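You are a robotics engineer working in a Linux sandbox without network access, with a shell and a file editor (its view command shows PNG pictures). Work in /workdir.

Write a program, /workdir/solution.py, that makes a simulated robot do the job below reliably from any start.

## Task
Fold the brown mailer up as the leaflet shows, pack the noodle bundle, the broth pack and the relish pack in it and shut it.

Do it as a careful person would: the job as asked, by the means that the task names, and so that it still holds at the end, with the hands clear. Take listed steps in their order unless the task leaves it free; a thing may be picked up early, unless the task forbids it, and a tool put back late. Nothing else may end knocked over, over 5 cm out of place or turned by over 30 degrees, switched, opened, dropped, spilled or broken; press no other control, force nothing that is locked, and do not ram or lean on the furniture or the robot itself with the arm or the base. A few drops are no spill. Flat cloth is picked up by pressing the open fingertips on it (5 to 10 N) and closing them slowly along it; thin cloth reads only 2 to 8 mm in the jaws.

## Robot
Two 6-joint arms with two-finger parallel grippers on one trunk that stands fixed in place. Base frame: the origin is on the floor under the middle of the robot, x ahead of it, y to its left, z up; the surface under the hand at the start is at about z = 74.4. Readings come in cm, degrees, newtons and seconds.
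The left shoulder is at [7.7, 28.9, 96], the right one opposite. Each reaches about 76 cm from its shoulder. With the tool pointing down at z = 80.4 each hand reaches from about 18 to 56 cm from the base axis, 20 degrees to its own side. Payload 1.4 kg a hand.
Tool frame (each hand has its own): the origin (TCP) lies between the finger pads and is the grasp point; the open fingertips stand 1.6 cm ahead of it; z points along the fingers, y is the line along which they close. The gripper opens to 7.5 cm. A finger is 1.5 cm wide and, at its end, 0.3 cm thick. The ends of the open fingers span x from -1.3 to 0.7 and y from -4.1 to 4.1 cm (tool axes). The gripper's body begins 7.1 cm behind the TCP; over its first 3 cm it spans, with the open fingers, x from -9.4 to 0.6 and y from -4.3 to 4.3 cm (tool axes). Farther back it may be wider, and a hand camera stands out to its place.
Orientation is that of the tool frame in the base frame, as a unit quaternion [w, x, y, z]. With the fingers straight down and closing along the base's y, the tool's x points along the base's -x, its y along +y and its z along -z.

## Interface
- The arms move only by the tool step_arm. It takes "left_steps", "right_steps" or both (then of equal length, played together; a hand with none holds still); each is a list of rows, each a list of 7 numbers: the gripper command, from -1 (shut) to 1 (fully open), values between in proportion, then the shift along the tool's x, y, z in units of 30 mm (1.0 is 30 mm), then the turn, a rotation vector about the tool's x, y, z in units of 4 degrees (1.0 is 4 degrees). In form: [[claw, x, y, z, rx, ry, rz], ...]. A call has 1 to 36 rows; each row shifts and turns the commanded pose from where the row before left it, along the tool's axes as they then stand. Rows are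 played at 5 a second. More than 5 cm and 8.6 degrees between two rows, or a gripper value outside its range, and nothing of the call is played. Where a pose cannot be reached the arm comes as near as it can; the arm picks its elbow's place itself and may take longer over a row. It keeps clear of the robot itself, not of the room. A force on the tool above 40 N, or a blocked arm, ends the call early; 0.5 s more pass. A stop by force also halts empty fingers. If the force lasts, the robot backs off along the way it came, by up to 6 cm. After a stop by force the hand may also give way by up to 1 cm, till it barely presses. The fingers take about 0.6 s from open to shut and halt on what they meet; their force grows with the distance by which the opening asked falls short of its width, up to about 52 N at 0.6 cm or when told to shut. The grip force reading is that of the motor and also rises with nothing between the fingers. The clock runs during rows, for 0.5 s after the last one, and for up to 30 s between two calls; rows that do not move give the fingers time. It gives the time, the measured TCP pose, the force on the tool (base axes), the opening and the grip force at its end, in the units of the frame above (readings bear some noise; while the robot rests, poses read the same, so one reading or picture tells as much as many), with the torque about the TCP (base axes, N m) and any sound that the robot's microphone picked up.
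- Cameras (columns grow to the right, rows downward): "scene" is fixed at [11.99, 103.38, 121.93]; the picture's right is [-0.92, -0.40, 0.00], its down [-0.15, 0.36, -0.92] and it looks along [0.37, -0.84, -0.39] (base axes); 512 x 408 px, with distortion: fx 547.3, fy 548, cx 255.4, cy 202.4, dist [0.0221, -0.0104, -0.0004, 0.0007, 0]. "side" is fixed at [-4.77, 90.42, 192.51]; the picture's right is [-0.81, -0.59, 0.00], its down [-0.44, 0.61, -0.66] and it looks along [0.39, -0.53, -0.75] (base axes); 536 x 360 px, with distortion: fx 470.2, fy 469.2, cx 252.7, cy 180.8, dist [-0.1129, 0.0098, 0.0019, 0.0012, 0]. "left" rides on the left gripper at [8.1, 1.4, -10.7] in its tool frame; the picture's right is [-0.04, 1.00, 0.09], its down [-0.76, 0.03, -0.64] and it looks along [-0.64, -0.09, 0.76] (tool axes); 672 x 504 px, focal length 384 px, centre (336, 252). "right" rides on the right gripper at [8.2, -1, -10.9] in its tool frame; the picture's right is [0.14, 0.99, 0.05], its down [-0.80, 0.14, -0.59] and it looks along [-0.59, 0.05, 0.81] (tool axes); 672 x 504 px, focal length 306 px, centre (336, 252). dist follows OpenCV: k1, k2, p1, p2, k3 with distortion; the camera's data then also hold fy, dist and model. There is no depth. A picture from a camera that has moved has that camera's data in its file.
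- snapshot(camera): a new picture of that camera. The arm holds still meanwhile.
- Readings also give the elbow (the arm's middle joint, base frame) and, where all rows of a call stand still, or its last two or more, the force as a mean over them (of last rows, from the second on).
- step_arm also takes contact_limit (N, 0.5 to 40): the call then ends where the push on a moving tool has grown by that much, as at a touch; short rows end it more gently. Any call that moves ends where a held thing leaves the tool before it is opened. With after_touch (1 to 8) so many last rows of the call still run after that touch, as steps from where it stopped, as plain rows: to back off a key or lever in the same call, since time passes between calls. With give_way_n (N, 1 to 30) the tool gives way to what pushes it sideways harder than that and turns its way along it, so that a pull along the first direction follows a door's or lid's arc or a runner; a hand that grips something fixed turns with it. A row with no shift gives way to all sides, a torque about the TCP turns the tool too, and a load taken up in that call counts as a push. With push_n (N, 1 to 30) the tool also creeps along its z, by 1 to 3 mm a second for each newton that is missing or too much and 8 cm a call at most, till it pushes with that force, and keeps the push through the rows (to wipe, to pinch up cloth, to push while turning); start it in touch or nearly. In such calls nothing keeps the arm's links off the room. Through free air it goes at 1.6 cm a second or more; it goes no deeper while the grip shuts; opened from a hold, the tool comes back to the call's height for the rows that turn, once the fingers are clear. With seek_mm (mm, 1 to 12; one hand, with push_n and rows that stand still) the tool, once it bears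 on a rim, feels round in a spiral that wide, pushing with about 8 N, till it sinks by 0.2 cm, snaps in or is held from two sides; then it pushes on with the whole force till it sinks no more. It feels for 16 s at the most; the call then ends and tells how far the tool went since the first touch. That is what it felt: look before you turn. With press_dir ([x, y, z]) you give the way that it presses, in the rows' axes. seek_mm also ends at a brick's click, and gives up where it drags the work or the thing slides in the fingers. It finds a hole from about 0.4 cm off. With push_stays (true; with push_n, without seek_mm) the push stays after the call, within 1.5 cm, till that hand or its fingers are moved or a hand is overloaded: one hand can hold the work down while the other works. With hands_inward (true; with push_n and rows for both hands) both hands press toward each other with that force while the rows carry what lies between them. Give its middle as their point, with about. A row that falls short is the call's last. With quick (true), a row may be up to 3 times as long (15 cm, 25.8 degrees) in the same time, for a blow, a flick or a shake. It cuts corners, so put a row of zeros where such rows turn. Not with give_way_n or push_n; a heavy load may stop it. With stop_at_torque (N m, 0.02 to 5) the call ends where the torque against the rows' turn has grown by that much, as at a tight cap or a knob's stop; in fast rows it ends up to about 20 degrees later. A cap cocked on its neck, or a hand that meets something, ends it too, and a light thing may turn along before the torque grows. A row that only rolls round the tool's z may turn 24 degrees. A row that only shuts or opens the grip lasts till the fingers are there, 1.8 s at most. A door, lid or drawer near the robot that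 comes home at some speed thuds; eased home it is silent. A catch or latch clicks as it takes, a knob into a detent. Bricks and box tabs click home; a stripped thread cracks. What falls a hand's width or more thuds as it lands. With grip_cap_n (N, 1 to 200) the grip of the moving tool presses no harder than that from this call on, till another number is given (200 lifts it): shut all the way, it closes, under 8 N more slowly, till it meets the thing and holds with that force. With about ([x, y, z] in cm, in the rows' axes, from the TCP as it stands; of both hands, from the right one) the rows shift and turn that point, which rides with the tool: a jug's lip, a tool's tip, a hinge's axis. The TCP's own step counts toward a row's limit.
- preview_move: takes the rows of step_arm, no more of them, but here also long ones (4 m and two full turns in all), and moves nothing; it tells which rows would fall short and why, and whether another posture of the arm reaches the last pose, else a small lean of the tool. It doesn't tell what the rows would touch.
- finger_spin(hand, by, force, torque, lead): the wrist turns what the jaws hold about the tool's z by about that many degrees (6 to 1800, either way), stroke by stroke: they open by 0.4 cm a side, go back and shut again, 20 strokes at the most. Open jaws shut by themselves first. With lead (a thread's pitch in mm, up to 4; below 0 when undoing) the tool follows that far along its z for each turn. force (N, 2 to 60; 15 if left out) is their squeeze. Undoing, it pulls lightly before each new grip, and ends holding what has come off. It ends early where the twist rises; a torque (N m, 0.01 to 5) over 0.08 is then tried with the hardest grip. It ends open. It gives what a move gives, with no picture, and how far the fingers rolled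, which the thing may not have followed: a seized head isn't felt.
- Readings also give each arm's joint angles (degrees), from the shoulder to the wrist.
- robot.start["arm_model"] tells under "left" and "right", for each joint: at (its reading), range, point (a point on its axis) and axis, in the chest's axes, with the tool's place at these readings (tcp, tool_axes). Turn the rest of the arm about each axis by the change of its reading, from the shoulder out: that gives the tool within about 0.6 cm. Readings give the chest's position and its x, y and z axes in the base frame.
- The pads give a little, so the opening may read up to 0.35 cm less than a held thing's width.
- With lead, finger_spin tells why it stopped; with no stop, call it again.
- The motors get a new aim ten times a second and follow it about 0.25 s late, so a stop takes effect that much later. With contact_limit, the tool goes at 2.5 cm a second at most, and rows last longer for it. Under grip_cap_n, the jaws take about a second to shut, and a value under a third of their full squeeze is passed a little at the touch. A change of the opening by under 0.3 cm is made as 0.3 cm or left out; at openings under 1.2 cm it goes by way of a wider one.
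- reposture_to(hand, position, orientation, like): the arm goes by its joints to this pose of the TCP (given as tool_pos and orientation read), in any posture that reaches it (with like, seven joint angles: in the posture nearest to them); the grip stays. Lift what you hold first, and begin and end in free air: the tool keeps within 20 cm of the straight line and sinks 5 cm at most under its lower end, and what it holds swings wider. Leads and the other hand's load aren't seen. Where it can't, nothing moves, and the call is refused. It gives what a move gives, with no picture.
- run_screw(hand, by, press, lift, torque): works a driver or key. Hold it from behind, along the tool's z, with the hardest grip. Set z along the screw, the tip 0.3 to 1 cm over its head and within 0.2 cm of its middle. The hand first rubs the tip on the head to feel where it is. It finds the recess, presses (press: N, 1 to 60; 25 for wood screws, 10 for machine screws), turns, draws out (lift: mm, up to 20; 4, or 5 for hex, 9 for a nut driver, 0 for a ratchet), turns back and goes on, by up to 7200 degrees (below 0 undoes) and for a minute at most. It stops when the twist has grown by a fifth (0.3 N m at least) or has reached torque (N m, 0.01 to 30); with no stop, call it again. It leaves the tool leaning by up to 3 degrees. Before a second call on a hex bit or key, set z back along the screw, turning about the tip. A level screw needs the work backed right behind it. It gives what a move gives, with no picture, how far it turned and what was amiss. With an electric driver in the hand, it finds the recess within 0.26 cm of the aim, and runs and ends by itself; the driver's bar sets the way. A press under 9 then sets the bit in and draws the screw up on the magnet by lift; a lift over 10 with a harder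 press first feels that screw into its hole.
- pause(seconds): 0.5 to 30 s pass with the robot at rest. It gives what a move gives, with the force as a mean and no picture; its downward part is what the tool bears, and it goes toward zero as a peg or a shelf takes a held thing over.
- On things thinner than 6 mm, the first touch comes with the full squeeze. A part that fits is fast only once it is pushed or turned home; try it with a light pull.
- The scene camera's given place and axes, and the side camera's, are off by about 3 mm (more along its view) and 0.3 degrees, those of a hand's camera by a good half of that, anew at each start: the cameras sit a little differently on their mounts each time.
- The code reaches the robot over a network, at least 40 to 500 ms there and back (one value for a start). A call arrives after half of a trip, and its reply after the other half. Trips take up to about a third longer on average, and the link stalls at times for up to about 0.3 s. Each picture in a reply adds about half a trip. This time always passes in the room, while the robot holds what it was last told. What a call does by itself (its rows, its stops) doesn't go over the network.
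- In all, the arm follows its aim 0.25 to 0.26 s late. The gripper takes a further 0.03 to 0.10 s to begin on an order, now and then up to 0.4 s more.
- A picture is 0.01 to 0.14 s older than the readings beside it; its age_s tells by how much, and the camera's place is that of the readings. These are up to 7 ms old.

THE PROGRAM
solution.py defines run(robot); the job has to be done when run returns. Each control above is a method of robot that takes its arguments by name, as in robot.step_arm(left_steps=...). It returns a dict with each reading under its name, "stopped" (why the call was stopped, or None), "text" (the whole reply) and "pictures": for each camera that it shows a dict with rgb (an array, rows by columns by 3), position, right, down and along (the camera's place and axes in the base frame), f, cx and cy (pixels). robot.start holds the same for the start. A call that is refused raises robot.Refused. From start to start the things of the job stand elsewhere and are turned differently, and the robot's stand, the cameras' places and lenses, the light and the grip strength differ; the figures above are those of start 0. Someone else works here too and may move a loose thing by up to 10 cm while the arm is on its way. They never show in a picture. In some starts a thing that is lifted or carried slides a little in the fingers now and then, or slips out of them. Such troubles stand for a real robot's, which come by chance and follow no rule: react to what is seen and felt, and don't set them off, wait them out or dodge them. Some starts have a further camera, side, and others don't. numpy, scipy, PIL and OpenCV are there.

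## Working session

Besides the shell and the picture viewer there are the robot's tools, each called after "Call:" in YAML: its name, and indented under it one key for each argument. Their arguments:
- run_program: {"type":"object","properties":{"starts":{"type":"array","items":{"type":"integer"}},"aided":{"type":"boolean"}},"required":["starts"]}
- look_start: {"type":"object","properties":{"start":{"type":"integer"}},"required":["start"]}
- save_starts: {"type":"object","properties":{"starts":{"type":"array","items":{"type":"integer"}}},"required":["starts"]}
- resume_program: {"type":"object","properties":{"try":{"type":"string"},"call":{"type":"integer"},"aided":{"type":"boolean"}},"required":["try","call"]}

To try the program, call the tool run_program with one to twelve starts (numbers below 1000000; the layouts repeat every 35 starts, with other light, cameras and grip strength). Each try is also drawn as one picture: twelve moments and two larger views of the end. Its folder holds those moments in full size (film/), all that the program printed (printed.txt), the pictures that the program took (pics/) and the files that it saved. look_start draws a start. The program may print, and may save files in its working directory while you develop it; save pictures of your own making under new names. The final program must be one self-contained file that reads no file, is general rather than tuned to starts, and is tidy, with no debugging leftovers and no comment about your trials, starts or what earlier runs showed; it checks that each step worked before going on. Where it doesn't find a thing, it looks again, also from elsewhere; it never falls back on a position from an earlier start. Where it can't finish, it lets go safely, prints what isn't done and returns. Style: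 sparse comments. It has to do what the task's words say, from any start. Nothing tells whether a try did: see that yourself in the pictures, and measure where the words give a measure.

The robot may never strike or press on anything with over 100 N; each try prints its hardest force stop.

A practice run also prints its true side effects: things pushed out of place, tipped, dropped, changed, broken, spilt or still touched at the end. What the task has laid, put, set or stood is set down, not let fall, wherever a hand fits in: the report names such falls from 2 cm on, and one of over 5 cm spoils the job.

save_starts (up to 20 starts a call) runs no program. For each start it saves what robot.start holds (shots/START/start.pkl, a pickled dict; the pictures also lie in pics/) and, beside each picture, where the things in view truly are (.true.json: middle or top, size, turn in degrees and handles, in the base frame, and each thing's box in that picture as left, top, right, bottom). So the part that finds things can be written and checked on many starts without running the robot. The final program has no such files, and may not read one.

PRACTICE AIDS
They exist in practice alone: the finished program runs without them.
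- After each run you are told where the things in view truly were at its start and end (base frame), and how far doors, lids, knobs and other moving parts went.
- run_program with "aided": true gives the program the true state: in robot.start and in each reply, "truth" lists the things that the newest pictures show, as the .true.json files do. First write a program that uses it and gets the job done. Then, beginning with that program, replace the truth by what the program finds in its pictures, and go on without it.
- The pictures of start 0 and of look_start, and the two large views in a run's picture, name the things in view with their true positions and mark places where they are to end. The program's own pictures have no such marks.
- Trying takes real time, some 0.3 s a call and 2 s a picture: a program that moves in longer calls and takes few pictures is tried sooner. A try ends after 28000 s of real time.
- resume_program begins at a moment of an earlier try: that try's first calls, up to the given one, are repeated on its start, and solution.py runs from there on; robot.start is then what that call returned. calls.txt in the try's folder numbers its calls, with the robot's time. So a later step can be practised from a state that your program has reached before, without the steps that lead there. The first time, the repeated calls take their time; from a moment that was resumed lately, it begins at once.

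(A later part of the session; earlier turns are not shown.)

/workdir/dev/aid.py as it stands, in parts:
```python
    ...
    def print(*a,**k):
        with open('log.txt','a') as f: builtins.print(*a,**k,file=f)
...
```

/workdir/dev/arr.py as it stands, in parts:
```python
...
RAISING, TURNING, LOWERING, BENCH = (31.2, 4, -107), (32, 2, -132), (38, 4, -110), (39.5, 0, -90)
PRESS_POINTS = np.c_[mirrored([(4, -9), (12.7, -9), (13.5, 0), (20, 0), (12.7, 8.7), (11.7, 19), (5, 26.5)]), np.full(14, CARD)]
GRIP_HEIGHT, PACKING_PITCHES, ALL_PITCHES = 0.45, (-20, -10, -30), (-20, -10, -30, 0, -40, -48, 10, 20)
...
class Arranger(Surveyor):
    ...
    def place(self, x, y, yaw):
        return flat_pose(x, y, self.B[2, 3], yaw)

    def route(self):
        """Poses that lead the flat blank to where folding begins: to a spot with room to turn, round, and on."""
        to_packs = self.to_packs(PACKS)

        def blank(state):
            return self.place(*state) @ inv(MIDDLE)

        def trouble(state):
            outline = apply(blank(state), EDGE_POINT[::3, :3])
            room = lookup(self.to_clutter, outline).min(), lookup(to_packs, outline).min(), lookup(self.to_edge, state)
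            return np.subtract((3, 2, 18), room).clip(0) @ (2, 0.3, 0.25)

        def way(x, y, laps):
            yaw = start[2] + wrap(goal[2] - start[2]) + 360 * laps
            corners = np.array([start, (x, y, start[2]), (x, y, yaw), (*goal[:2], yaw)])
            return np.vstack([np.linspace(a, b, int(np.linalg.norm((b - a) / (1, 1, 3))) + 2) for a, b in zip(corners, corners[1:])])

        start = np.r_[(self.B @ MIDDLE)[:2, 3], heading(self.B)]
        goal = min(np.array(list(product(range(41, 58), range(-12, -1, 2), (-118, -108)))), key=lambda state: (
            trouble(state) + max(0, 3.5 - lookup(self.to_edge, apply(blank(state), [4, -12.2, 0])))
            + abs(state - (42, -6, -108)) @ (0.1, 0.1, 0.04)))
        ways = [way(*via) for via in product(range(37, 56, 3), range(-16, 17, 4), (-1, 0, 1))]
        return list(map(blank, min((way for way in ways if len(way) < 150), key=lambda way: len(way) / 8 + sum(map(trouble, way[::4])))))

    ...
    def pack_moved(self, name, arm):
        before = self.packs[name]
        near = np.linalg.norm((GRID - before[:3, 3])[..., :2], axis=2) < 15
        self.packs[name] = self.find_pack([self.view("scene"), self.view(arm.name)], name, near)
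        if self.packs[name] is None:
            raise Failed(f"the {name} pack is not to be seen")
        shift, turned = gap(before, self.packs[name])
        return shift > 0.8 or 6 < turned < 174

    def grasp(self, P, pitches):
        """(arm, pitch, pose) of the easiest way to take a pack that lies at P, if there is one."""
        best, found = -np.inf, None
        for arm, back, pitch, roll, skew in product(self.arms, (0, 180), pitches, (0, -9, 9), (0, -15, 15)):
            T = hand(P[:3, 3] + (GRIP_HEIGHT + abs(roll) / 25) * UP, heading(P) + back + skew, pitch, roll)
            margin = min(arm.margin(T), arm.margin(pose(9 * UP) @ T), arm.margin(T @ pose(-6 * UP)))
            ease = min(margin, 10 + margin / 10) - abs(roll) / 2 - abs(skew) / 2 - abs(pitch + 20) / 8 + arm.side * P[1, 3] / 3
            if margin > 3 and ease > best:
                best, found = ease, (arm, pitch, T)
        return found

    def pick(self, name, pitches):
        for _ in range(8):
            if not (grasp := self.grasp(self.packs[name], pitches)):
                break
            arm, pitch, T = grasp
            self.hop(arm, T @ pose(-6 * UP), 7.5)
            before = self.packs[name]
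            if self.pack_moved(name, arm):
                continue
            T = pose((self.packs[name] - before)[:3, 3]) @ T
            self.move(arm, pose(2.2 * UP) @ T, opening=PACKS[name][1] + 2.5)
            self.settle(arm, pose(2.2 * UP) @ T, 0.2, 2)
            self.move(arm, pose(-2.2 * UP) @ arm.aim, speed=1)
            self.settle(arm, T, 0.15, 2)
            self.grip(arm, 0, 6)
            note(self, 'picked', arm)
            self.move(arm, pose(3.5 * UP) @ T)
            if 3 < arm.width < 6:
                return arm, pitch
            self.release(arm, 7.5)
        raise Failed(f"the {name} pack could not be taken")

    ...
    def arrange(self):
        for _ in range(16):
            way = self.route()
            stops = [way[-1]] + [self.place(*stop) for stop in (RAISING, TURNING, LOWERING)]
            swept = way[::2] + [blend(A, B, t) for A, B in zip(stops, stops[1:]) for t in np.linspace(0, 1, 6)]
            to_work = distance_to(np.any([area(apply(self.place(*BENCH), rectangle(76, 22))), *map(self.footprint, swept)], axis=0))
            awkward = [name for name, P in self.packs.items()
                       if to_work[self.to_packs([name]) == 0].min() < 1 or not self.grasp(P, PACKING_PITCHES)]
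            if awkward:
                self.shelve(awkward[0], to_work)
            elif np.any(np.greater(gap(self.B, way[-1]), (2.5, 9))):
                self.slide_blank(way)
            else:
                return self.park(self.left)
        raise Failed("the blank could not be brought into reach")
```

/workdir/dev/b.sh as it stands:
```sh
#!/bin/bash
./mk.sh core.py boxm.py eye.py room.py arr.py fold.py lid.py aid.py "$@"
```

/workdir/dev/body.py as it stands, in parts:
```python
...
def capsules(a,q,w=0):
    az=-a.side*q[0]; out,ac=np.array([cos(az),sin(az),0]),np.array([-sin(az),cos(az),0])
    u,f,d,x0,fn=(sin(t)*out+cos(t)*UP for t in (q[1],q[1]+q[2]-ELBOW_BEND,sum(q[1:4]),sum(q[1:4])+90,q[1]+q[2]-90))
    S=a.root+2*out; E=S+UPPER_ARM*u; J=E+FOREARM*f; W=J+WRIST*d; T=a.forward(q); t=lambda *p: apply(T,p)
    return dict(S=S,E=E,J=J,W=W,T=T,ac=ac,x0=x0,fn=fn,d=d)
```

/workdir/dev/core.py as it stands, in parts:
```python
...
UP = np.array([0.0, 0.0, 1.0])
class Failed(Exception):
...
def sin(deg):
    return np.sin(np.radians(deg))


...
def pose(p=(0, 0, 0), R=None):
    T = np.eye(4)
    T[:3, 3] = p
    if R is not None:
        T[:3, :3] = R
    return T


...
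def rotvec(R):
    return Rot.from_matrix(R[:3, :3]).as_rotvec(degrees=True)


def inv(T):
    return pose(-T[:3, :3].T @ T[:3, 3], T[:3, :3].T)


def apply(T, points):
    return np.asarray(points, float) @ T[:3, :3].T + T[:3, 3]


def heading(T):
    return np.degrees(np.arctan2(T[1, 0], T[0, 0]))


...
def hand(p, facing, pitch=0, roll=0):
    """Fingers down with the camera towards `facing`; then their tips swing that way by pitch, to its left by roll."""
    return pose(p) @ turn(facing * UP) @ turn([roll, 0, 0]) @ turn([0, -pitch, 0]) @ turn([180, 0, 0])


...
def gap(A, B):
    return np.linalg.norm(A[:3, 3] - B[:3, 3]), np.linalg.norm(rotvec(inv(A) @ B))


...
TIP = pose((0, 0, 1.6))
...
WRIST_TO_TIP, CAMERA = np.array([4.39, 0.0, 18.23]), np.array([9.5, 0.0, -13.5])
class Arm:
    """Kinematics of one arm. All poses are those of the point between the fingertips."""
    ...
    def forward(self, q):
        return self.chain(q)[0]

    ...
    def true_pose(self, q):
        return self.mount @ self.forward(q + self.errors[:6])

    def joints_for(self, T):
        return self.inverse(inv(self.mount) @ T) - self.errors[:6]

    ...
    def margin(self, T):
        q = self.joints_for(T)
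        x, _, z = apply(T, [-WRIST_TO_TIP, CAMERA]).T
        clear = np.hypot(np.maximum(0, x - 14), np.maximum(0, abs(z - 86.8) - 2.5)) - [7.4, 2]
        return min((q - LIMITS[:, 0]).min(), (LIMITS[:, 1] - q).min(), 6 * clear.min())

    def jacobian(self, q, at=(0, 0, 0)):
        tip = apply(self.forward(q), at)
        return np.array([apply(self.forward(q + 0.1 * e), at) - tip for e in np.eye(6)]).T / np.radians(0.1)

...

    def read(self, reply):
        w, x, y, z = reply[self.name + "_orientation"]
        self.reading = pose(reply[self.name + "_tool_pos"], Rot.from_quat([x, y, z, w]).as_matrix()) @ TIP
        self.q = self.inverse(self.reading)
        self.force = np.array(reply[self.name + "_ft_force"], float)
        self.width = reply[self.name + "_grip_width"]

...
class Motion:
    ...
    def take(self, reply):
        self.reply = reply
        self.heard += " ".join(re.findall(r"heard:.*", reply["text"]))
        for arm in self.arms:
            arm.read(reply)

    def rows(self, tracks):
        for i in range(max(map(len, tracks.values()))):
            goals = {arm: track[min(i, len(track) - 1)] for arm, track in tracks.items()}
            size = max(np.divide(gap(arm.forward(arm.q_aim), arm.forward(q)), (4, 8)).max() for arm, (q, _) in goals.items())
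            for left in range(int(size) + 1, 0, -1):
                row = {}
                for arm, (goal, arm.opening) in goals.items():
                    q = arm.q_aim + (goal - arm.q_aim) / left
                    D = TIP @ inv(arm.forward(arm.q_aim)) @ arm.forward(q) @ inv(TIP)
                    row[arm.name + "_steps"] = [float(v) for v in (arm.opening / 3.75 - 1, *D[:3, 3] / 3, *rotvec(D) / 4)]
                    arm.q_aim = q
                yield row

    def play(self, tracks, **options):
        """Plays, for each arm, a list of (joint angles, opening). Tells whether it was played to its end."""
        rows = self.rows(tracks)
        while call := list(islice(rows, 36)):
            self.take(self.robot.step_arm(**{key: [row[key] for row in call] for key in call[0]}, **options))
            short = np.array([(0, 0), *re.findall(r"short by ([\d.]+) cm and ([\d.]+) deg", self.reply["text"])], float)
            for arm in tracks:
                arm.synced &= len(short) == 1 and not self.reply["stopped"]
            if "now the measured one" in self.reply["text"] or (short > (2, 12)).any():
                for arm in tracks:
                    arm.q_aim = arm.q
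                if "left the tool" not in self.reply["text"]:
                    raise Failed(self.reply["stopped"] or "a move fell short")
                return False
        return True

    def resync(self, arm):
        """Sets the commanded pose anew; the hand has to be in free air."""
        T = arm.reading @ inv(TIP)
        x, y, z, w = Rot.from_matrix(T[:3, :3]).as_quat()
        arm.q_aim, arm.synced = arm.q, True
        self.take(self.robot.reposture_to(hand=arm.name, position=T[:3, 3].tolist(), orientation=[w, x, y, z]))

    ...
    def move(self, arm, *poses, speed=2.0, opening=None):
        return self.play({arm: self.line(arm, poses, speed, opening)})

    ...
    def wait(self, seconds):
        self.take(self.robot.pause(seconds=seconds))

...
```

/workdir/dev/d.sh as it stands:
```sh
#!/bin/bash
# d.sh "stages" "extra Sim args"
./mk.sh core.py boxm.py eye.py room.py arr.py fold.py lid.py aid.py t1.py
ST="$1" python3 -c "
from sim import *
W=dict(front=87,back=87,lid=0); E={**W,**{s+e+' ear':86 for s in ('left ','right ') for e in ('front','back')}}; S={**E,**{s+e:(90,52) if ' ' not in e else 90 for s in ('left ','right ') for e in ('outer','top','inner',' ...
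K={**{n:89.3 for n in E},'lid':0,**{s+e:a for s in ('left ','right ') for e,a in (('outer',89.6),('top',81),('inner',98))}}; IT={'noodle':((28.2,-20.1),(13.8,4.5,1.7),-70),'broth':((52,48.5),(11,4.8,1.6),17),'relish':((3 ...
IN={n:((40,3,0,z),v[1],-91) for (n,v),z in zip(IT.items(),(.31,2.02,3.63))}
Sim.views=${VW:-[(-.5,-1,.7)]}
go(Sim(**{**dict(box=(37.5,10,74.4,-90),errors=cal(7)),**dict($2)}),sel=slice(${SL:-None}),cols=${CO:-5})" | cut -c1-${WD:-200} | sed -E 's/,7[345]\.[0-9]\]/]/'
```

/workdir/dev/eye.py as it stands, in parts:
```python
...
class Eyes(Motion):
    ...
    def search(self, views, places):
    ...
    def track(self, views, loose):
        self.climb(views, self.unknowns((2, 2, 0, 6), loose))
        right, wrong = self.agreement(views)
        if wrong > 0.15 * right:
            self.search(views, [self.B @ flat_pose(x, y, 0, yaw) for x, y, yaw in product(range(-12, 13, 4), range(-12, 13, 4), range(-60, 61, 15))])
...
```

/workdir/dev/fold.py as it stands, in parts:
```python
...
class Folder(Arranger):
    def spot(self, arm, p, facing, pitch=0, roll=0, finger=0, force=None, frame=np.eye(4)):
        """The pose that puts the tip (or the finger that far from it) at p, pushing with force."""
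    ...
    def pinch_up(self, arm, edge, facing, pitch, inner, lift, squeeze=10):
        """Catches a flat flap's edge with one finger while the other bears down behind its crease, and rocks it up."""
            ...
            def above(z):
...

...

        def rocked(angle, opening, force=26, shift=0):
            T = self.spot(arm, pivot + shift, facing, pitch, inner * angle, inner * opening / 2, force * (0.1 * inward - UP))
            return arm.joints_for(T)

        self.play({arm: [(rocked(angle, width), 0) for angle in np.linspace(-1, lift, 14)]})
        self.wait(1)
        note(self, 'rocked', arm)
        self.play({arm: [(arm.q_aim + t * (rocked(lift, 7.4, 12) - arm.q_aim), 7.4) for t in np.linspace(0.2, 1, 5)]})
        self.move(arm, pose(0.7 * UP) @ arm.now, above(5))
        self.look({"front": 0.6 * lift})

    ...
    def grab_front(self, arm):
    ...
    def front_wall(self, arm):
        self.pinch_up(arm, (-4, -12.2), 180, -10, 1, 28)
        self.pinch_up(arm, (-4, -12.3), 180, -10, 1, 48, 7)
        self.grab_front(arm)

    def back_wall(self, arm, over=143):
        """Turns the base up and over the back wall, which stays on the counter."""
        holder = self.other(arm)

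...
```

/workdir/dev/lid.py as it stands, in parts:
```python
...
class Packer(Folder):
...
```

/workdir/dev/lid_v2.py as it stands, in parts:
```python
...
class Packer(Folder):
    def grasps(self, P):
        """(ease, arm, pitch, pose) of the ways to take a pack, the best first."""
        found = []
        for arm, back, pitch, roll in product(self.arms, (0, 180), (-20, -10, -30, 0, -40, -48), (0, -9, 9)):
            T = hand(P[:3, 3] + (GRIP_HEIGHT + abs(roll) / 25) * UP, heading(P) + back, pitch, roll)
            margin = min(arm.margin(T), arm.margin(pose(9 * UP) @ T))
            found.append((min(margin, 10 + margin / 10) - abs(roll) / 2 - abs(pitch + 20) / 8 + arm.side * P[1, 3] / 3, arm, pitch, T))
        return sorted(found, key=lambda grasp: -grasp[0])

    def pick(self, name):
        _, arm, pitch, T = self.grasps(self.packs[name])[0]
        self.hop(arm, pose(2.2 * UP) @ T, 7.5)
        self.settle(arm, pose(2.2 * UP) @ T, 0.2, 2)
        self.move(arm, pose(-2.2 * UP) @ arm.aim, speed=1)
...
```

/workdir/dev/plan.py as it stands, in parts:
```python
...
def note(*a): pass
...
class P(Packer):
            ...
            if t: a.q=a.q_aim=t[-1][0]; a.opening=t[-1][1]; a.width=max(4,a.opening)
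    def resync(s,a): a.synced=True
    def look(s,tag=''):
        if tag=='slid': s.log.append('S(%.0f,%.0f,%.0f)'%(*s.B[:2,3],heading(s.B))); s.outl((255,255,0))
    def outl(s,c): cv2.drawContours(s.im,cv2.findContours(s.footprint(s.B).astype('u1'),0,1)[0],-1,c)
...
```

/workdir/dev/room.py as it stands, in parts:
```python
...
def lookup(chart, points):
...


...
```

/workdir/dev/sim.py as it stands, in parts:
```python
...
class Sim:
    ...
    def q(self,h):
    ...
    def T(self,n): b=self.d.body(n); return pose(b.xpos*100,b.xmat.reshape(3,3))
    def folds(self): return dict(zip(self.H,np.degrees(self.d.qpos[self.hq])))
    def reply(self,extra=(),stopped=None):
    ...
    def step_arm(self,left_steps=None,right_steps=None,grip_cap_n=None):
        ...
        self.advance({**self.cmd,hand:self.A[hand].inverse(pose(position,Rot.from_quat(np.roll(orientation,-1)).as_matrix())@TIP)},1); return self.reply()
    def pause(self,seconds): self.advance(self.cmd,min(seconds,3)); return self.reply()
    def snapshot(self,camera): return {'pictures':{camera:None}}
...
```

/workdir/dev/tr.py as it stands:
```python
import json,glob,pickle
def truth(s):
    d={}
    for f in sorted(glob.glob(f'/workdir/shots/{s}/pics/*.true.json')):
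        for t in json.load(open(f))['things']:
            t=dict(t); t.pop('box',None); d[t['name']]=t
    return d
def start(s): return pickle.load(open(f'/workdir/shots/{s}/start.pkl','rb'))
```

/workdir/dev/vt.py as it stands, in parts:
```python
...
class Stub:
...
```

```bash
cd /workdir/dev; cat body.py; cat > /tmp/p1.py <<'EOF'
from sim import *
import glob
np.set_printoptions(precision=1,suppress=True,linewidth=200)
def states(path):
    with open(path,'rb') as f:
        while f.peek(1): yield pickle.load(f)
A={'left':Arm('left',1),'right':Arm('right',-1)}
for p in sorted(glob.glob('/workdir/runs/*/state.pkl')):
    for s in states(p):
        r=s[2]
        for h,a in A.items():
            if re.search(h+" hand out of reach.*robot's body",r['text']):
                a.read(r); c=capsules(a,a.q); T=c['T']
                print(p.split('/')[3],h[0],a.q.round(),'J',c['J'][::2],'W',c['W'][::2],'cam',apply(T,CAMERA)[::2],'tip',T[:3,3],round(a.margin(T)),'| aim',s[1][h]['q_aim'].round())
EOF
./py /tmp/p1.py | tail -22
```

```text
from core import *
def capsules(a,q,w=0):
    az=-a.side*q[0]; out,ac=np.array([cos(az),sin(az),0]),np.array([-sin(az),cos(az),0])
    u,f,d,x0,fn=(sin(t)*out+cos(t)*UP for t in (q[1],q[1]+q[2]-ELBOW_BEND,sum(q[1:4]),sum(q[1:4])+90,q[1]+q[2]-90))
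    S=a.root+2*out; E=S+UPPER_ARM*u; J=E+FOREARM*f; W=J+WRIST*d; T=a.forward(q); t=lambda *p: apply(T,p)
    return dict(S=S,E=E,J=J,W=W,T=T,ac=ac,x0=x0,fn=fn,d=d)
028_start7 l [-15.  11. 145. -11.  37. -18.] J [ 27.6 101.8] W [31.7 95.7] cam [24.9 83.1] tip [38.5 24.4 83.5] 30 | aim [-14.  14. 150.   4.  38. -18.]
052_start28 r [ -9. -13. 156.  31. 108.  79.] J [ 21.3 105.8] W [22.1 98.5] cam [22.2 89.5] tip [ 23.  -34.2  79.8] 19 | aim [-14.  -8. 159.  22. 108.  74.]
052_start28 r [ -9. -13. 156.  31. 108.  79.] J [ 21.3 105.8] W [22.1 98.5] cam [22.2 89.5] tip [ 23.  -34.2  79.8] 19 | aim [-17.  -6. 160.  18. 108.  71.]
052_start28 r [ -9. -13. 156.  31. 108.  79.] J [ 21.3 105.8] W [22.1 98.5] cam [22.2 89.5] tip [ 23.  -34.2  79.8] 19 | aim [-19.  -3. 161.  13. 107.  68.]
052_start28 r [ -9. -13. 156.  31. 108.  79.] J [ 21.3 105.8] W [22.1 98.5] cam [22.2 89.5] tip [ 23.  -34.2  79.8] 19 | aim [-19.   4. 162.   4. 107.  68.]
052_start28 r [ -9. -13. 156.  31. 108.  79.] J [ 21.3 105.8] W [22.1 98.5] cam [22.2 89.5] tip [ 23.  -34.2  79.8] 19 | aim [-22.   7. 163.  -1. 107.  65.]
052_start28 r [ -9. -13. 156.  31. 108.  79.] J [ 21.3 105.8] W [22.1 98.5] cam [22.2 89.5] tip [ 23.  -34.2  79.8] 19 | aim [-25.  11. 163.  -5. 107.  62.]
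052_start28 r [-20. -14. 147.  45. 110.  66.] J [ 22.5 109.3] W [ 22.7 101.9] cam [21.3 92.8] tip [ 20.8 -38.3  83.4] 28 | aim [-21. -11. 150.  39. 111.  66.]
052_start28 r [-20. -14. 147.  45. 110.  66.] J [ 22.5 109.3] W [ 22.7 101.9] cam [21.3 92.8] tip [ 20.7 -38.3  83.4] 28 | aim [-28.  -3. 154.  24. 111.  58.]
052_start28 r [-20. -14. 147.  45. 110.  66.] J [ 22.5 109.3] W [ 22.7 101.9] cam [21.3 92.8] tip [ 20.7 -38.3  83.4] 28 | aim [-31.  -2. 156.  20. 110.  55.]
052_start28 r [-20. -14. 147.  45. 110.  66.] J [ 22.5 109.3] W [ 22.7 101.9] cam [21.3 92.8] tip [ 20.7 -38.3  83.4] 28 | aim [-34.   0. 157.  16. 110.  51.]
052_start28 r [-20. -14. 147.  44. 110.  66.] J [ 22.5 109.1] W [ 22.7 101.7] cam [21.3 92.6] tip [ 20.8 -38.3  83.1] 28 | aim [-34.   7. 158.   7. 110.  51.]
```

```bash
cd /workdir/dev; grep -l preview *.py; grep -h -A3 preview e*.py | cut -c1-260 | head -20; grep -l preview /workdir/runs/*/calls.txt; grep -h -m2 -i "would\|reach" /workdir/runs/0{06,07,09,10,11}*/printed.txt | cut -c1-400 | head -8
```

```text
e1.py
        log.append((kind,q[1:],R.q_aim,robot.preview_move(left_steps=[[float(v) for v in (-1,*d[:3,3]/3,*rotvec(d)/4)] for d in D])['text'])); return 1
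    n=0
    while n<40:
        T=rnd(L,[16,rng.uniform(0,15),rng.uniform(76,84)]); n+=prev([pose([x,0,0])@T for x in np.linspace(19,0,32)],'body')
/workdir/runs/003_start0/calls.txt
/workdir/runs/011_start4/calls.txt
/workdir/runs/012_start0/calls.txt
  !! 11.4 None ['left hand out of reach, approached as far as the arm can: row 2 (row 2: the arm would meet the other arm; short by 1.3 cm and 4.0 degrees)']
  !! 75.8 None ["left hand out of reach, approached as far as the arm can: row 12 (row 12: the arm would meet the robot's body; short by 0.7 cm and 3.0 degrees)"]
```

```bash
cd /workdir/dev; sed -n 1,44p e1.py | cut -c1-220 | head -30; ls /workdir/runs/011_start4 /workdir/runs/012_start0; python3 - <<'EOF'
import pickle,glob
for f in glob.glob('/workdir/runs/01[12]*/*.pkl'):
    if 'state' in f: continue
    L=pickle.load(open(f,'rb')); print(f,len(L)); 
    for t in sorted({l[-1] for l in L},key=len)[:3]: print(repr(t[:700]))
EOF
```

```text
def run(robot):
    m=Motion(robot); L,R=m.arms; C=pickle.load(open('/workdir/dev/cal.pkl','rb'))
    for a in m.arms: a.set_errors(C[0,a.name])
    B=tbox(robot.start)
    park=lambda a: tool([32,30*a.side,90],[0,0,-1],[-1,0,0])
    m.play({a:m.sweep(a,park(a),0) for a in m.arms})
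    rng=np.random.default_rng(0); log=[]
    def rnd(a,c):
        az=rng.uniform(20,250)*a.side; return tool(c,np.r_[rng.uniform(-.7,.7,2),-1],np.array([cos(az),sin(az),0]))
    def prev(P,kind):
        a=L
        if min(a.margin(p) for p in P)<5: return 0
        q=[a.joints_for(p) for p in P]; q=list(np.linspace(a.q_aim,q[0],5))+q[1:]
        D=[TIP@inv(a.forward(u))@a.forward(v)@inv(TIP) for u,v in zip(q,q[1:])]
        log.append((kind,q[1:],R.q_aim,robot.preview_move(left_steps=[[float(v) for v in (-1,*d[:3,3]/3,*rotvec(d)/4)] for d in D])['text'])); return 1
    n=0
    while n<40:
        T=rnd(L,[16,rng.uniform(0,15),rng.uniform(76,84)]); n+=prev([pose([x,0,0])@T for x in np.linspace(19,0,32)],'body')
    for k in range(12):
        while True:
            c=np.array([rng.uniform(36,45),0,82]); T=rnd(R,c)
            if R.margin(T)>10 and T[1,2]>-.2: break
        m.swing(R,T); n=0
        while n<14:
            T=rnd(L,c+[rng.uniform(-9,9),0,rng.uniform(-6,6)]); n+=prev([pose([0,y,0])@T for y in np.linspace(25,0,32)],'arm')
    m.swing(R,park(R))
    pickle.dump(log,open('log.pkl','wb'))
    hold=lambda z: B@tool([7,3.5,z],[-.25,0,-1],[1,-.2,0])
    m.swing(R,hold(4),0)
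    for z in (-2,-3): m.move(R,hold(z),speed=.5); note(m,f'hold{z}',R)
/workdir/runs/011_start4:
calls.txt
film
film.png
log.pkl
pics
printed.txt
solution.py

/workdir/runs/012_start0:
calls.txt
film
film.png
log.pkl
pics
printed.txt
solution.py
/workdir/runs/011_start4/log.pkl 220
'every row is in reach'
'left hand would fall short: row 7 (row 7: the arm would meet the other arm; short by 0.3 cm and 1.0 degrees; another posture of the arm reaches the last pose)'
'right hand would fall short: row 8 (row 8: the arm would meet the other arm; short by 0.5 cm and 0.0 degrees; another posture of the arm reaches the last pose)'
/workdir/runs/012_start0/log.pkl 208
'every row is in reach'
"left hand would fall short: row 35 (row 35: the arm would meet the robot's body; short by 0.4 cm and 0.0 degrees; no clear posture reaches the last pose from here)"
"left hand would fall short: row 34, 35 (row 34: the arm would meet the robot's body; short by 0.4 cm and 0.0 degrees; no clear posture reaches the last pose from here)"
```

```bash
cd /workdir/dev; grep -h "out of reach" /workdir/runs/0[34]*/log.txt | cut -c1-260 | sort | uniq | tail -8; python3 - <<'EOF'
s=open('core.py').read()
a=s.index('    def rows(self'); b=s.index('    def resync')
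s=s[:a]+'''    def rows(self, tracks):
        """Yields, for each arm, a row and the joint angles that it leads to."""
        aims = {arm: arm.q_aim for arm in tracks}
        for i in range(max(map(len, tracks.values()))):
            goals = {arm: track[min(i, len(track) - 1)] for arm, track in tracks.items()}
            size = max(np.divide(gap(arm.forward(aims[arm]), arm.forward(q)), (4, 8)).max() for arm, (q, _) in goals.items())
            for left in range(int(size) + 1, 0, -1):
                before, aims = aims, {arm: q + (goals[arm][0] - q) / left for arm, q in aims.items()}
                yield {arm: (arm.row(before[arm], q, goals[arm][1]), q) for arm, q in aims.items()}

    def play(self, tracks, **options):
        """Plays, for each arm, a list of (joint angles, opening). Tells whether it was played to its end."""
        rows = self.rows(tracks)
        while call := list(islice(rows, 36)):
            self.take(self.robot.step_arm(**{arm.name + "_steps": [row[arm][0] for row in call] for arm in tracks}, **options))
            text = self.reply["text"]
            end = re.search(r"row (\\d+)", text)
            for arm, (row, q) in call[int(end[1]) - 1 if end else -1].items():
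                arm.q_aim, arm.opening = arm.q if "now the measured one" in text else q, 3.75 * (row[0] + 1)
                arm.synced &= not end and not self.reply["stopped"]
            if "left the tool" in text:
                return False
            if "now the measured one" in text:
                raise Failed("a hand met too much resistance")
            if end and any(np.greater(gap(arm.aim, arm.true_pose(call[-1][arm][1])), (1.5, 10)).any() for arm in tracks):
                raise Failed("a move fell short")
        return True

    def allowed(self, arm, *poses):
        """Whether the arm can go through these poses without meeting the robot."""
        stops = [arm.q_aim, *map(arm.joints_for, poses)]
        rows = [arm.row(q, q + (b - a) / 6, 7.5) for a, b in zip(stops, stops[1:]) for q in np.linspace(a, b, 6, endpoint=False)]
        return "short" not in self.robot.preview_move(**{arm.name + "_steps": rows})["text"]

'''+s[b:]
s=s.replace('''    def read(self, reply):''','''    def row(self, q0, q1, opening):
        D = TIP @ inv(self.forward(q0)) @ self.forward(q1) @ inv(TIP)
        return [float(v) for v in (opening / 3.75 - 1, *D[:3, 3] / 3, *rotvec(D) / 4)]

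    def read(self, reply):''')
open('core.py','w').write(s)

s=open('arr.py').read()
a=s.index('        best, found = -np.inf'); b=s.index('    def pick(')
s=s[:a]+'''        found = []
        for arm, back, pitch, roll, skew in product(self.arms, (0, 180), pitches, (0, -9, 9, -15, 15), (0, -15, 15)):
            T = hand(P[:3, 3] + (GRIP_HEIGHT + abs(roll) / 35) * UP, heading(P) + back + skew, pitch, roll)
            if (margin := min(arm.margin(T), arm.margin(pose(9 * UP) @ T), arm.margin(T @ pose(-6 * UP)))) > 3:
                ease = min(margin, 20 + margin / 10) - abs(roll) / 2 - abs(skew) / 2 - abs(pitch + 20) / 8 + arm.side * P[1, 3] / 3
                found.append((ease, arm, pitch, T))
        for _, arm, pitch, T in sorted(found, key=lambda grasp: -grasp[0]):
            if self.allowed(arm, T @ pose(-6 * UP), pose([-1, 0, 0]) @ T, pose([-1, 0, 6]) @ T):
                return arm, pitch, T

'''+s[b:]
s=s.replace("return shift > 0.8 or 6 < turned < 174","return shift > 1.5 or 10 < turned < 170")
s=s.replace("(-118, -108)","(-120, -110)").replace("(42, -6, -108)","(42, -6, -110)")
open('arr.py','w').write(s)

s=open('fold.py').read()
a=s.index('        def rocked(angle'); b=s.index('        self.look({"front": 0.6')
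s=s[:a]+'''        def rocked(angle, opening, force):
            T = self.spot(arm, pivot + 0.4 * sin(angle) * UP, facing, pitch, inner * angle, inner * opening / 2, force * (0.1 * inward - UP))
            return arm.joints_for(T)

        self.play({arm: [(rocked(angle, width, np.interp(angle, [5, 30], [24, 17])), 0) for angle in np.linspace(-1, lift, 14)]})
        self.wait(1)
        note(self, 'rocked', arm)
        self.play({arm: [(q, 0) for q in np.linspace(arm.q_aim, rocked(lift, 7.4, 0), 3)] + [(rocked(lift, 7.4, 0), 7.4)] * 2})
        self.move(arm, pose(0.7 * UP) @ arm.now, above(5))
'''+s[b:]
open('fold.py','w').write(s)
s=open('sim.py').read()
s=s.replace("    def pause(self","    def preview_move(self,**k): return {'text':''}\n    def pause(self")
open('sim.py','w').write(s)
s=open('plan.py').read().replace("    def resync","    def allowed(s,*a): return True\n    def resync"); open('plan.py','w').write(s)
EOF
WD=130 ./d.sh "front_wall(R)" "box=(37.2,-4.5,74.4,-108)"; grep -h "left the tool" /workdir/runs/*/log.txt | head -2; grep -h "heard" /workdir/runs/*/log.txt | cut -d' ' -f5- | sort | uniq -c; grep -h '!!' /workdir/runs/*/log.txt | grep -v "heard\|out of reach\|force on the tool\|left the tool" | cut -d' ' -f5- | cut -c1-200| sort | uniq -c | head
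```

```text
  !! 326 left hand out of reach, approached as far as the arm can: row 1 (row 1: the arm can't take that pose from this posture; short by 0.0 cm and 3.0 degrees)
  !! 675 left hand out of reach, approached as far as the arm can: row 1 (row 1: the arm can't take that pose from this posture; short by 0.0 cm and 5.0 degrees)
run t1 box[37.2,-4.5]-108/0
squeeze t11 box[37.1,-4.5]-108/0 |r [ 5.1 -9. -0.8] F[ 1 -4 26] w7.13/0 R:base R:front R:table
rocked t15 box[37.2,-4.5]-108/0 F5 |r [ 4.3 -6.3 0. ] F[ 1 1 10] R:base R:front
pinch_up t20 box[37.2,-4.5]-108/0 R:base R:front
squeeze t28 box[37.1,-4.5]-108/0 |r [ 5.1 -9.1 -0.8] F[ 1 -4 26] w7.05/0 R:base R:front R:table
rocked t32 box[37.5,-4.5]-108/0 F23 |r [ 4.2 -6.1 0.1] F[ 0 0 10] R:base R:front
pinch_up t38 box[37.4,-4.5]-108/0 R:base
grab_front t45 box[38.7,-3.9]-108/0 F88 R:base R:front
grab_front t49 box[40.6,-4.5]-109/0 F86 R:front
closed t49 box[40.6,-4.5]-109/0 |r [ 6.4 -6.4 2.1] F[ 4 0 14] w0.26/0
  !! 300.8 stopped in row 6 (left hand): the held thing left the tool; the commanded pose is now the measured one ['stopped in row 6 (left hand): the held thing left the tool; the commanded pose is now the measured one']
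  !! 346 stopped in row 8 (right hand): the held thing left the tool; the commanded pose is now the measured one
      2 heard: click, click
      1 the left forearm leant on something, up to 13 N
      1 the left forearm leant on something, up to 6 N
      1 the left forearm leant on something, up to 7 N
      1 the left forearm leant on something, up to 9 N
      1 the right forearm leant on something, up to 8 N
```

```bash
cd /workdir/dev; sed -i 's/pivot + 0.4 \* sin(angle) \* UP/pivot/; s/\[5, 30\], \[24, 17\]/[20, 42], [26, 18]/' fold.py; WD=130 ./d.sh "front_wall(R)" "box=(37.2,-4.5,74.4,-108)";  WD=130 ./d.sh "front_wall(R)" "box=(44,-4.5,74.4,-104)"; sed -i 's/^KNOWN=/&/; s/if .B. not in A and/if d.get("brown mailer front wall",{}).get("now",90)>45 and "B" not in A and/' aid.py;  ./b.sh t3.py
```

```text
run t1 box[37.2,-4.5]-108/0
squeeze t11 box[37.1,-4.5]-108/0 |r [ 5.1 -9. -0.8] F[ 1 -4 26] w7.13/0 R:base R:front R:table
rocked t15 box[37.2,-4.5]-108/0 F9 |r [ 4.4 -6.5 -0.2] F[ 1 1 17] R:base R:front
pinch_up t20 box[37.3,-4.5]-108/0 F10 R:base R:front
squeeze t28 box[37.1,-4.5]-108/0 |r [ 5. -9. -0.8] F[ 1 -4 26] w7.00/0 R:base R:front R:table
rocked t32 box[37.5,-4.6]-108/0 F58 |r [ 4.2 -8. 2.1] F[ 0 -3 16] w5.80/0 R:base R:front
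pinch_up t39 box[37.8,-4.6]-108/0 F31 R:base R:front
grab_front t45 box[38.5,-4.5]-108/0 F88 R:base R:front
grab_front t49 box[39.3,-4.7]-108/0 R:front
closed t49 box[39.3,-4.7]-108/0 |r [ 6.4 -6.1 0.7] F[0 2 4] w0.27/0
run t1 box[44.0,-4.5]-104/0
squeeze t11 box[44.0,-4.5]-104/0 |r [ 5.1 -9.4 -1.1] F[ 0 -4 25] w7.16/0 R:base R:front R:table
rocked t16 box[44.1,-4.5]-104/0 F13 |r [ 4.6 -8.6 0.5] F[ 1 3 21] w4.60/0 R:base R:front
pinch_up t21 box[44.1,-4.5]-104/0 F10 R:base R:front
squeeze t29 box[44.0,-4.5]-104/0 |r [ 5. -9.3 -1.1] F[ 0 -4 25] w6.97/0 R:base R:front R:table
rocked t33 box[44.3,-4.6]-104/0 F57 |r [ 4.3 -8. 1.9] F[ 0 -3 16] w5.82/0 R:base R:front
FAILED the right hand cannot reach [35.4 -6.4 78.6] [ 25.  89.  14. 115.  52. -56.]
```

```bash
cd /workdir/dev; sed -i 's/\[20, 42\], \[26, 18\]/[28, 45], [26, 19]/' fold.py; cat > /tmp/r1.py <<'EOF'
from vt import *
m=Packer(Stub(start(0))); a=m.right
for b in [(39.6,-3.5,-106),(41.6,-3.3,-102),(37.2,-9.9,-103),(35,0,-115),(35,0,-125),(35,0,-135),(45,-4,-115),(45,-4,-125),(45,-4,-135),(45,4,-135),(48,-6,-135)]:
    m.B=m.place(*b); T=m.spot(a,[-4,-5,.3],180,-10,48,3.7); T0=m.spot(a,[-4,-5,.3],180,-10,0,3.7); q=a.joints_for(T); J=a.jacobian(q)
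    print(b,q.round(),round(a.margin(T)),a.joints_for(T0).round(),round(a.margin(T0)),apply(m.B,[4,-12.2,0])[:2])
EOF
./py /tmp/r1.py
```

```text
(39.6, -3.5, -106) [ 29.  65.  65.  81.  50. -52.] 7 [ 47.  33. 114.  24.  85. -27.] 57 [26.77 -3.98]
(41.6, -3.3, -102) [ 29.  73.  49.  92.  53. -57.] -4 [ 44.  35. 111.  26.  84. -33.] 62 [28.83 -4.68]
(37.2, -9.9, -103) [ 23.  57.  83.  77.  55. -61.] 11 [ 41.  23. 132.  17.  84. -35.] 43 [ 24.41 -11.05]
(35, 0, -115) [ 36.  54.  85.  58.  44. -32.] 30 [ 57.  35. 111.  24.  89.  -8.] 27 [22.25  1.53]
(35, 0, -125) [ 36.  49.  95.  43.  42. -17.] 40 [ 58.  37. 107.  26.  91.   3.] 17 [22.71  3.72]
(35, 0, -135) [ 37.  44. 104.  26.  41.  -1.] 39 [ 59.  40. 102.  28.  92.  13.] 10 [23.54  5.8 ]
(45, -4, -115) [ 25.  74.  46.  87.  48. -46.] 1 [ 42.  41. 101.  29.  86. -23.] 59 [32.25 -2.47]
(45, -4, -125) [ 25.  66.  61.  71.  44. -33.] 17 [ 43.  43.  97.  31.  88. -11.] 57 [32.71 -0.28]
(45, -4, -135) [ 25.  59.  73.  55.  42. -19.] 33 [44. 45. 92. 33. 90. -1.] 55 [33.54  1.8 ]
(45, 4, -135) [33. 66. 60. 52. 41. -6.] 36 [51. 58. 68. 44. 91.  6.] 44 [33.54  9.8 ]
(48, -6, -135) [ 21.  66.  61.  65.  42. -24.] 23 [40. 47. 89. 34. 89. -5.] 54 [36.54 -0.2 ]
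```

```bash
cd /workdir/dev; python3 - <<'EOF'
s=open('arr.py').read()
a=s.index('        goal = min('); b=s.index('        ways = [')
s=s[:a]+'''        goal = min(np.array(list(product(range(38, 58), range(-14, 1, 2), range(-140, -110, 5)))), key=lambda state: (
            trouble(state) + abs(state - (41, -6, -120)) @ (0.1, 0.1, 0.04)
            + max(0, 3 - lookup(self.to_edge, apply(blank(state), PINCH_POINT))) + max(0, 28 - self.right.margin(blank(state) @ ROCKED)) / 4))
'''+s[b:]
s=s.replace("PRESS_POINTS =","PINCH_POINT, ROCKED = (4, -12.2, 0), hand([4, -7.5, 3], 0, -10, -48)  # where the right hand begins and ends the first fold\nPRESS_POINTS =")
s=s.replace("(2.5, 9)","(2, 6)")
open('arr.py','w').write(s)
EOF
./py plan.py 051_start{7,32,18,10,28,33};  WD=130 ./d.sh "front_wall(R) tw(R,*RAISING)" "box=(45,-3,74.4,-133)"; ./b.sh t3.py
```

```text
051_start7 3 n(48,-48) r(34,-45)
051_start32 3 n(42,46) r(32,-45)
051_start18 3 b(38,-44) r(52,-44)
051_start10 3 n(35,-46) r(43,44)
051_start28 5 n(40,46) b(29,-46) r(38,-42)
051_start33 3 n(52,45) r(48,-44)
run t1 box[45.0,-3.0]-133/0
squeeze t12 box[45.0,-3.0]-133/0 |r [ 5.3 -8.7 -1.4] F[ 0 -4 24] w6.97/0 R:base R:front R:table
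rocked t16 box[45.0,-3.0]-133/0 F9 |r [ 4.9 -6.4 -0.9] F[ 0 -1 18] R:base R:front
pinch_up t22 box[45.0,-3.0]-133/0 R:base R:front
squeeze t30 box[45.0,-3.0]-133/0 F11 |r [ 5.3 -8.6 -1.4] F[ 0 -3 24] w6.95/0 R:base R:front R:table
rocked t34 box[45.2,-3.2]-133/0 F55 |r [ 4.5 -7.9 1.6] F[ 0 -3 17] w5.83/0 R:base R:front
pinch_up t40 box[45.4,-3.3]-133/0 F27 R:base R:front
grab_front t47 box[46.1,-3.4]-133/0 F88 R:base R:front
grab_front t51 box[47.0,-4.1]-133/0 F87 R:front
closed t51 box[47.0,-4.1]-133/0 |r [ 6.5 -6. 1.2] F[1 0 7] w0.26/0
tow t57 box[33.2,4.1]-108/1 F84 R:front
```

View /tmp/a.png

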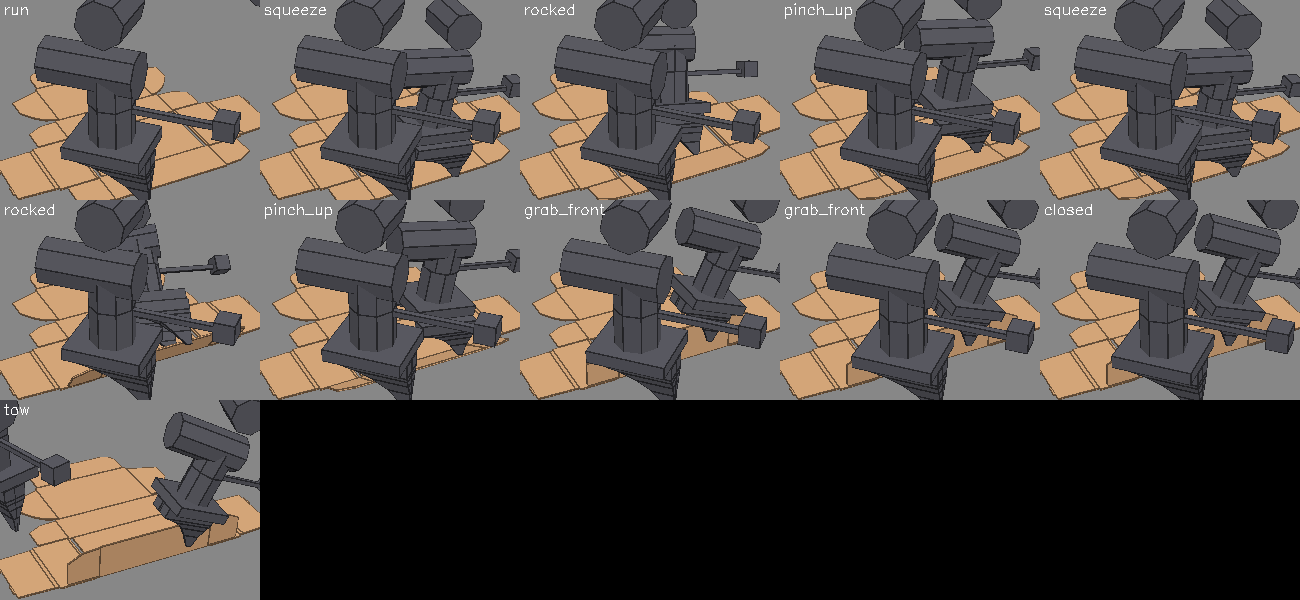

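```bash
cd /workdir/dev; python3 - <<'EOF'
s=open('fold.py').read()
s=s.replace('''        self.pinch_up(arm, (-4, -12.2), 180, -10, 1, 28)
        self.pinch_up(arm, (-4, -12.3), 180, -10, 1, 48, 7)
        self.grab_front(arm)
''','''        self.pinch_up(arm, (-4, -12.2), 180, -10, 1, 28)
        for _ in range(4):
            self.pinch_up(arm, (-4, -12.3), 180, -10, 1, 48, 7)
            if self.folds["front"] > 23:
                return self.grab_front(arm)
        raise Failed("the front wall does not come up")
''')
open('fold.py','w').write(s)
s=open('plan.py').read().replace("if tag=='slid'","if sys._getframe(1).f_code.co_name=='slide_blank'"); open('plan.py','w').write(s)
EOF
./b.sh t3.py
```

```text
(no output)
```

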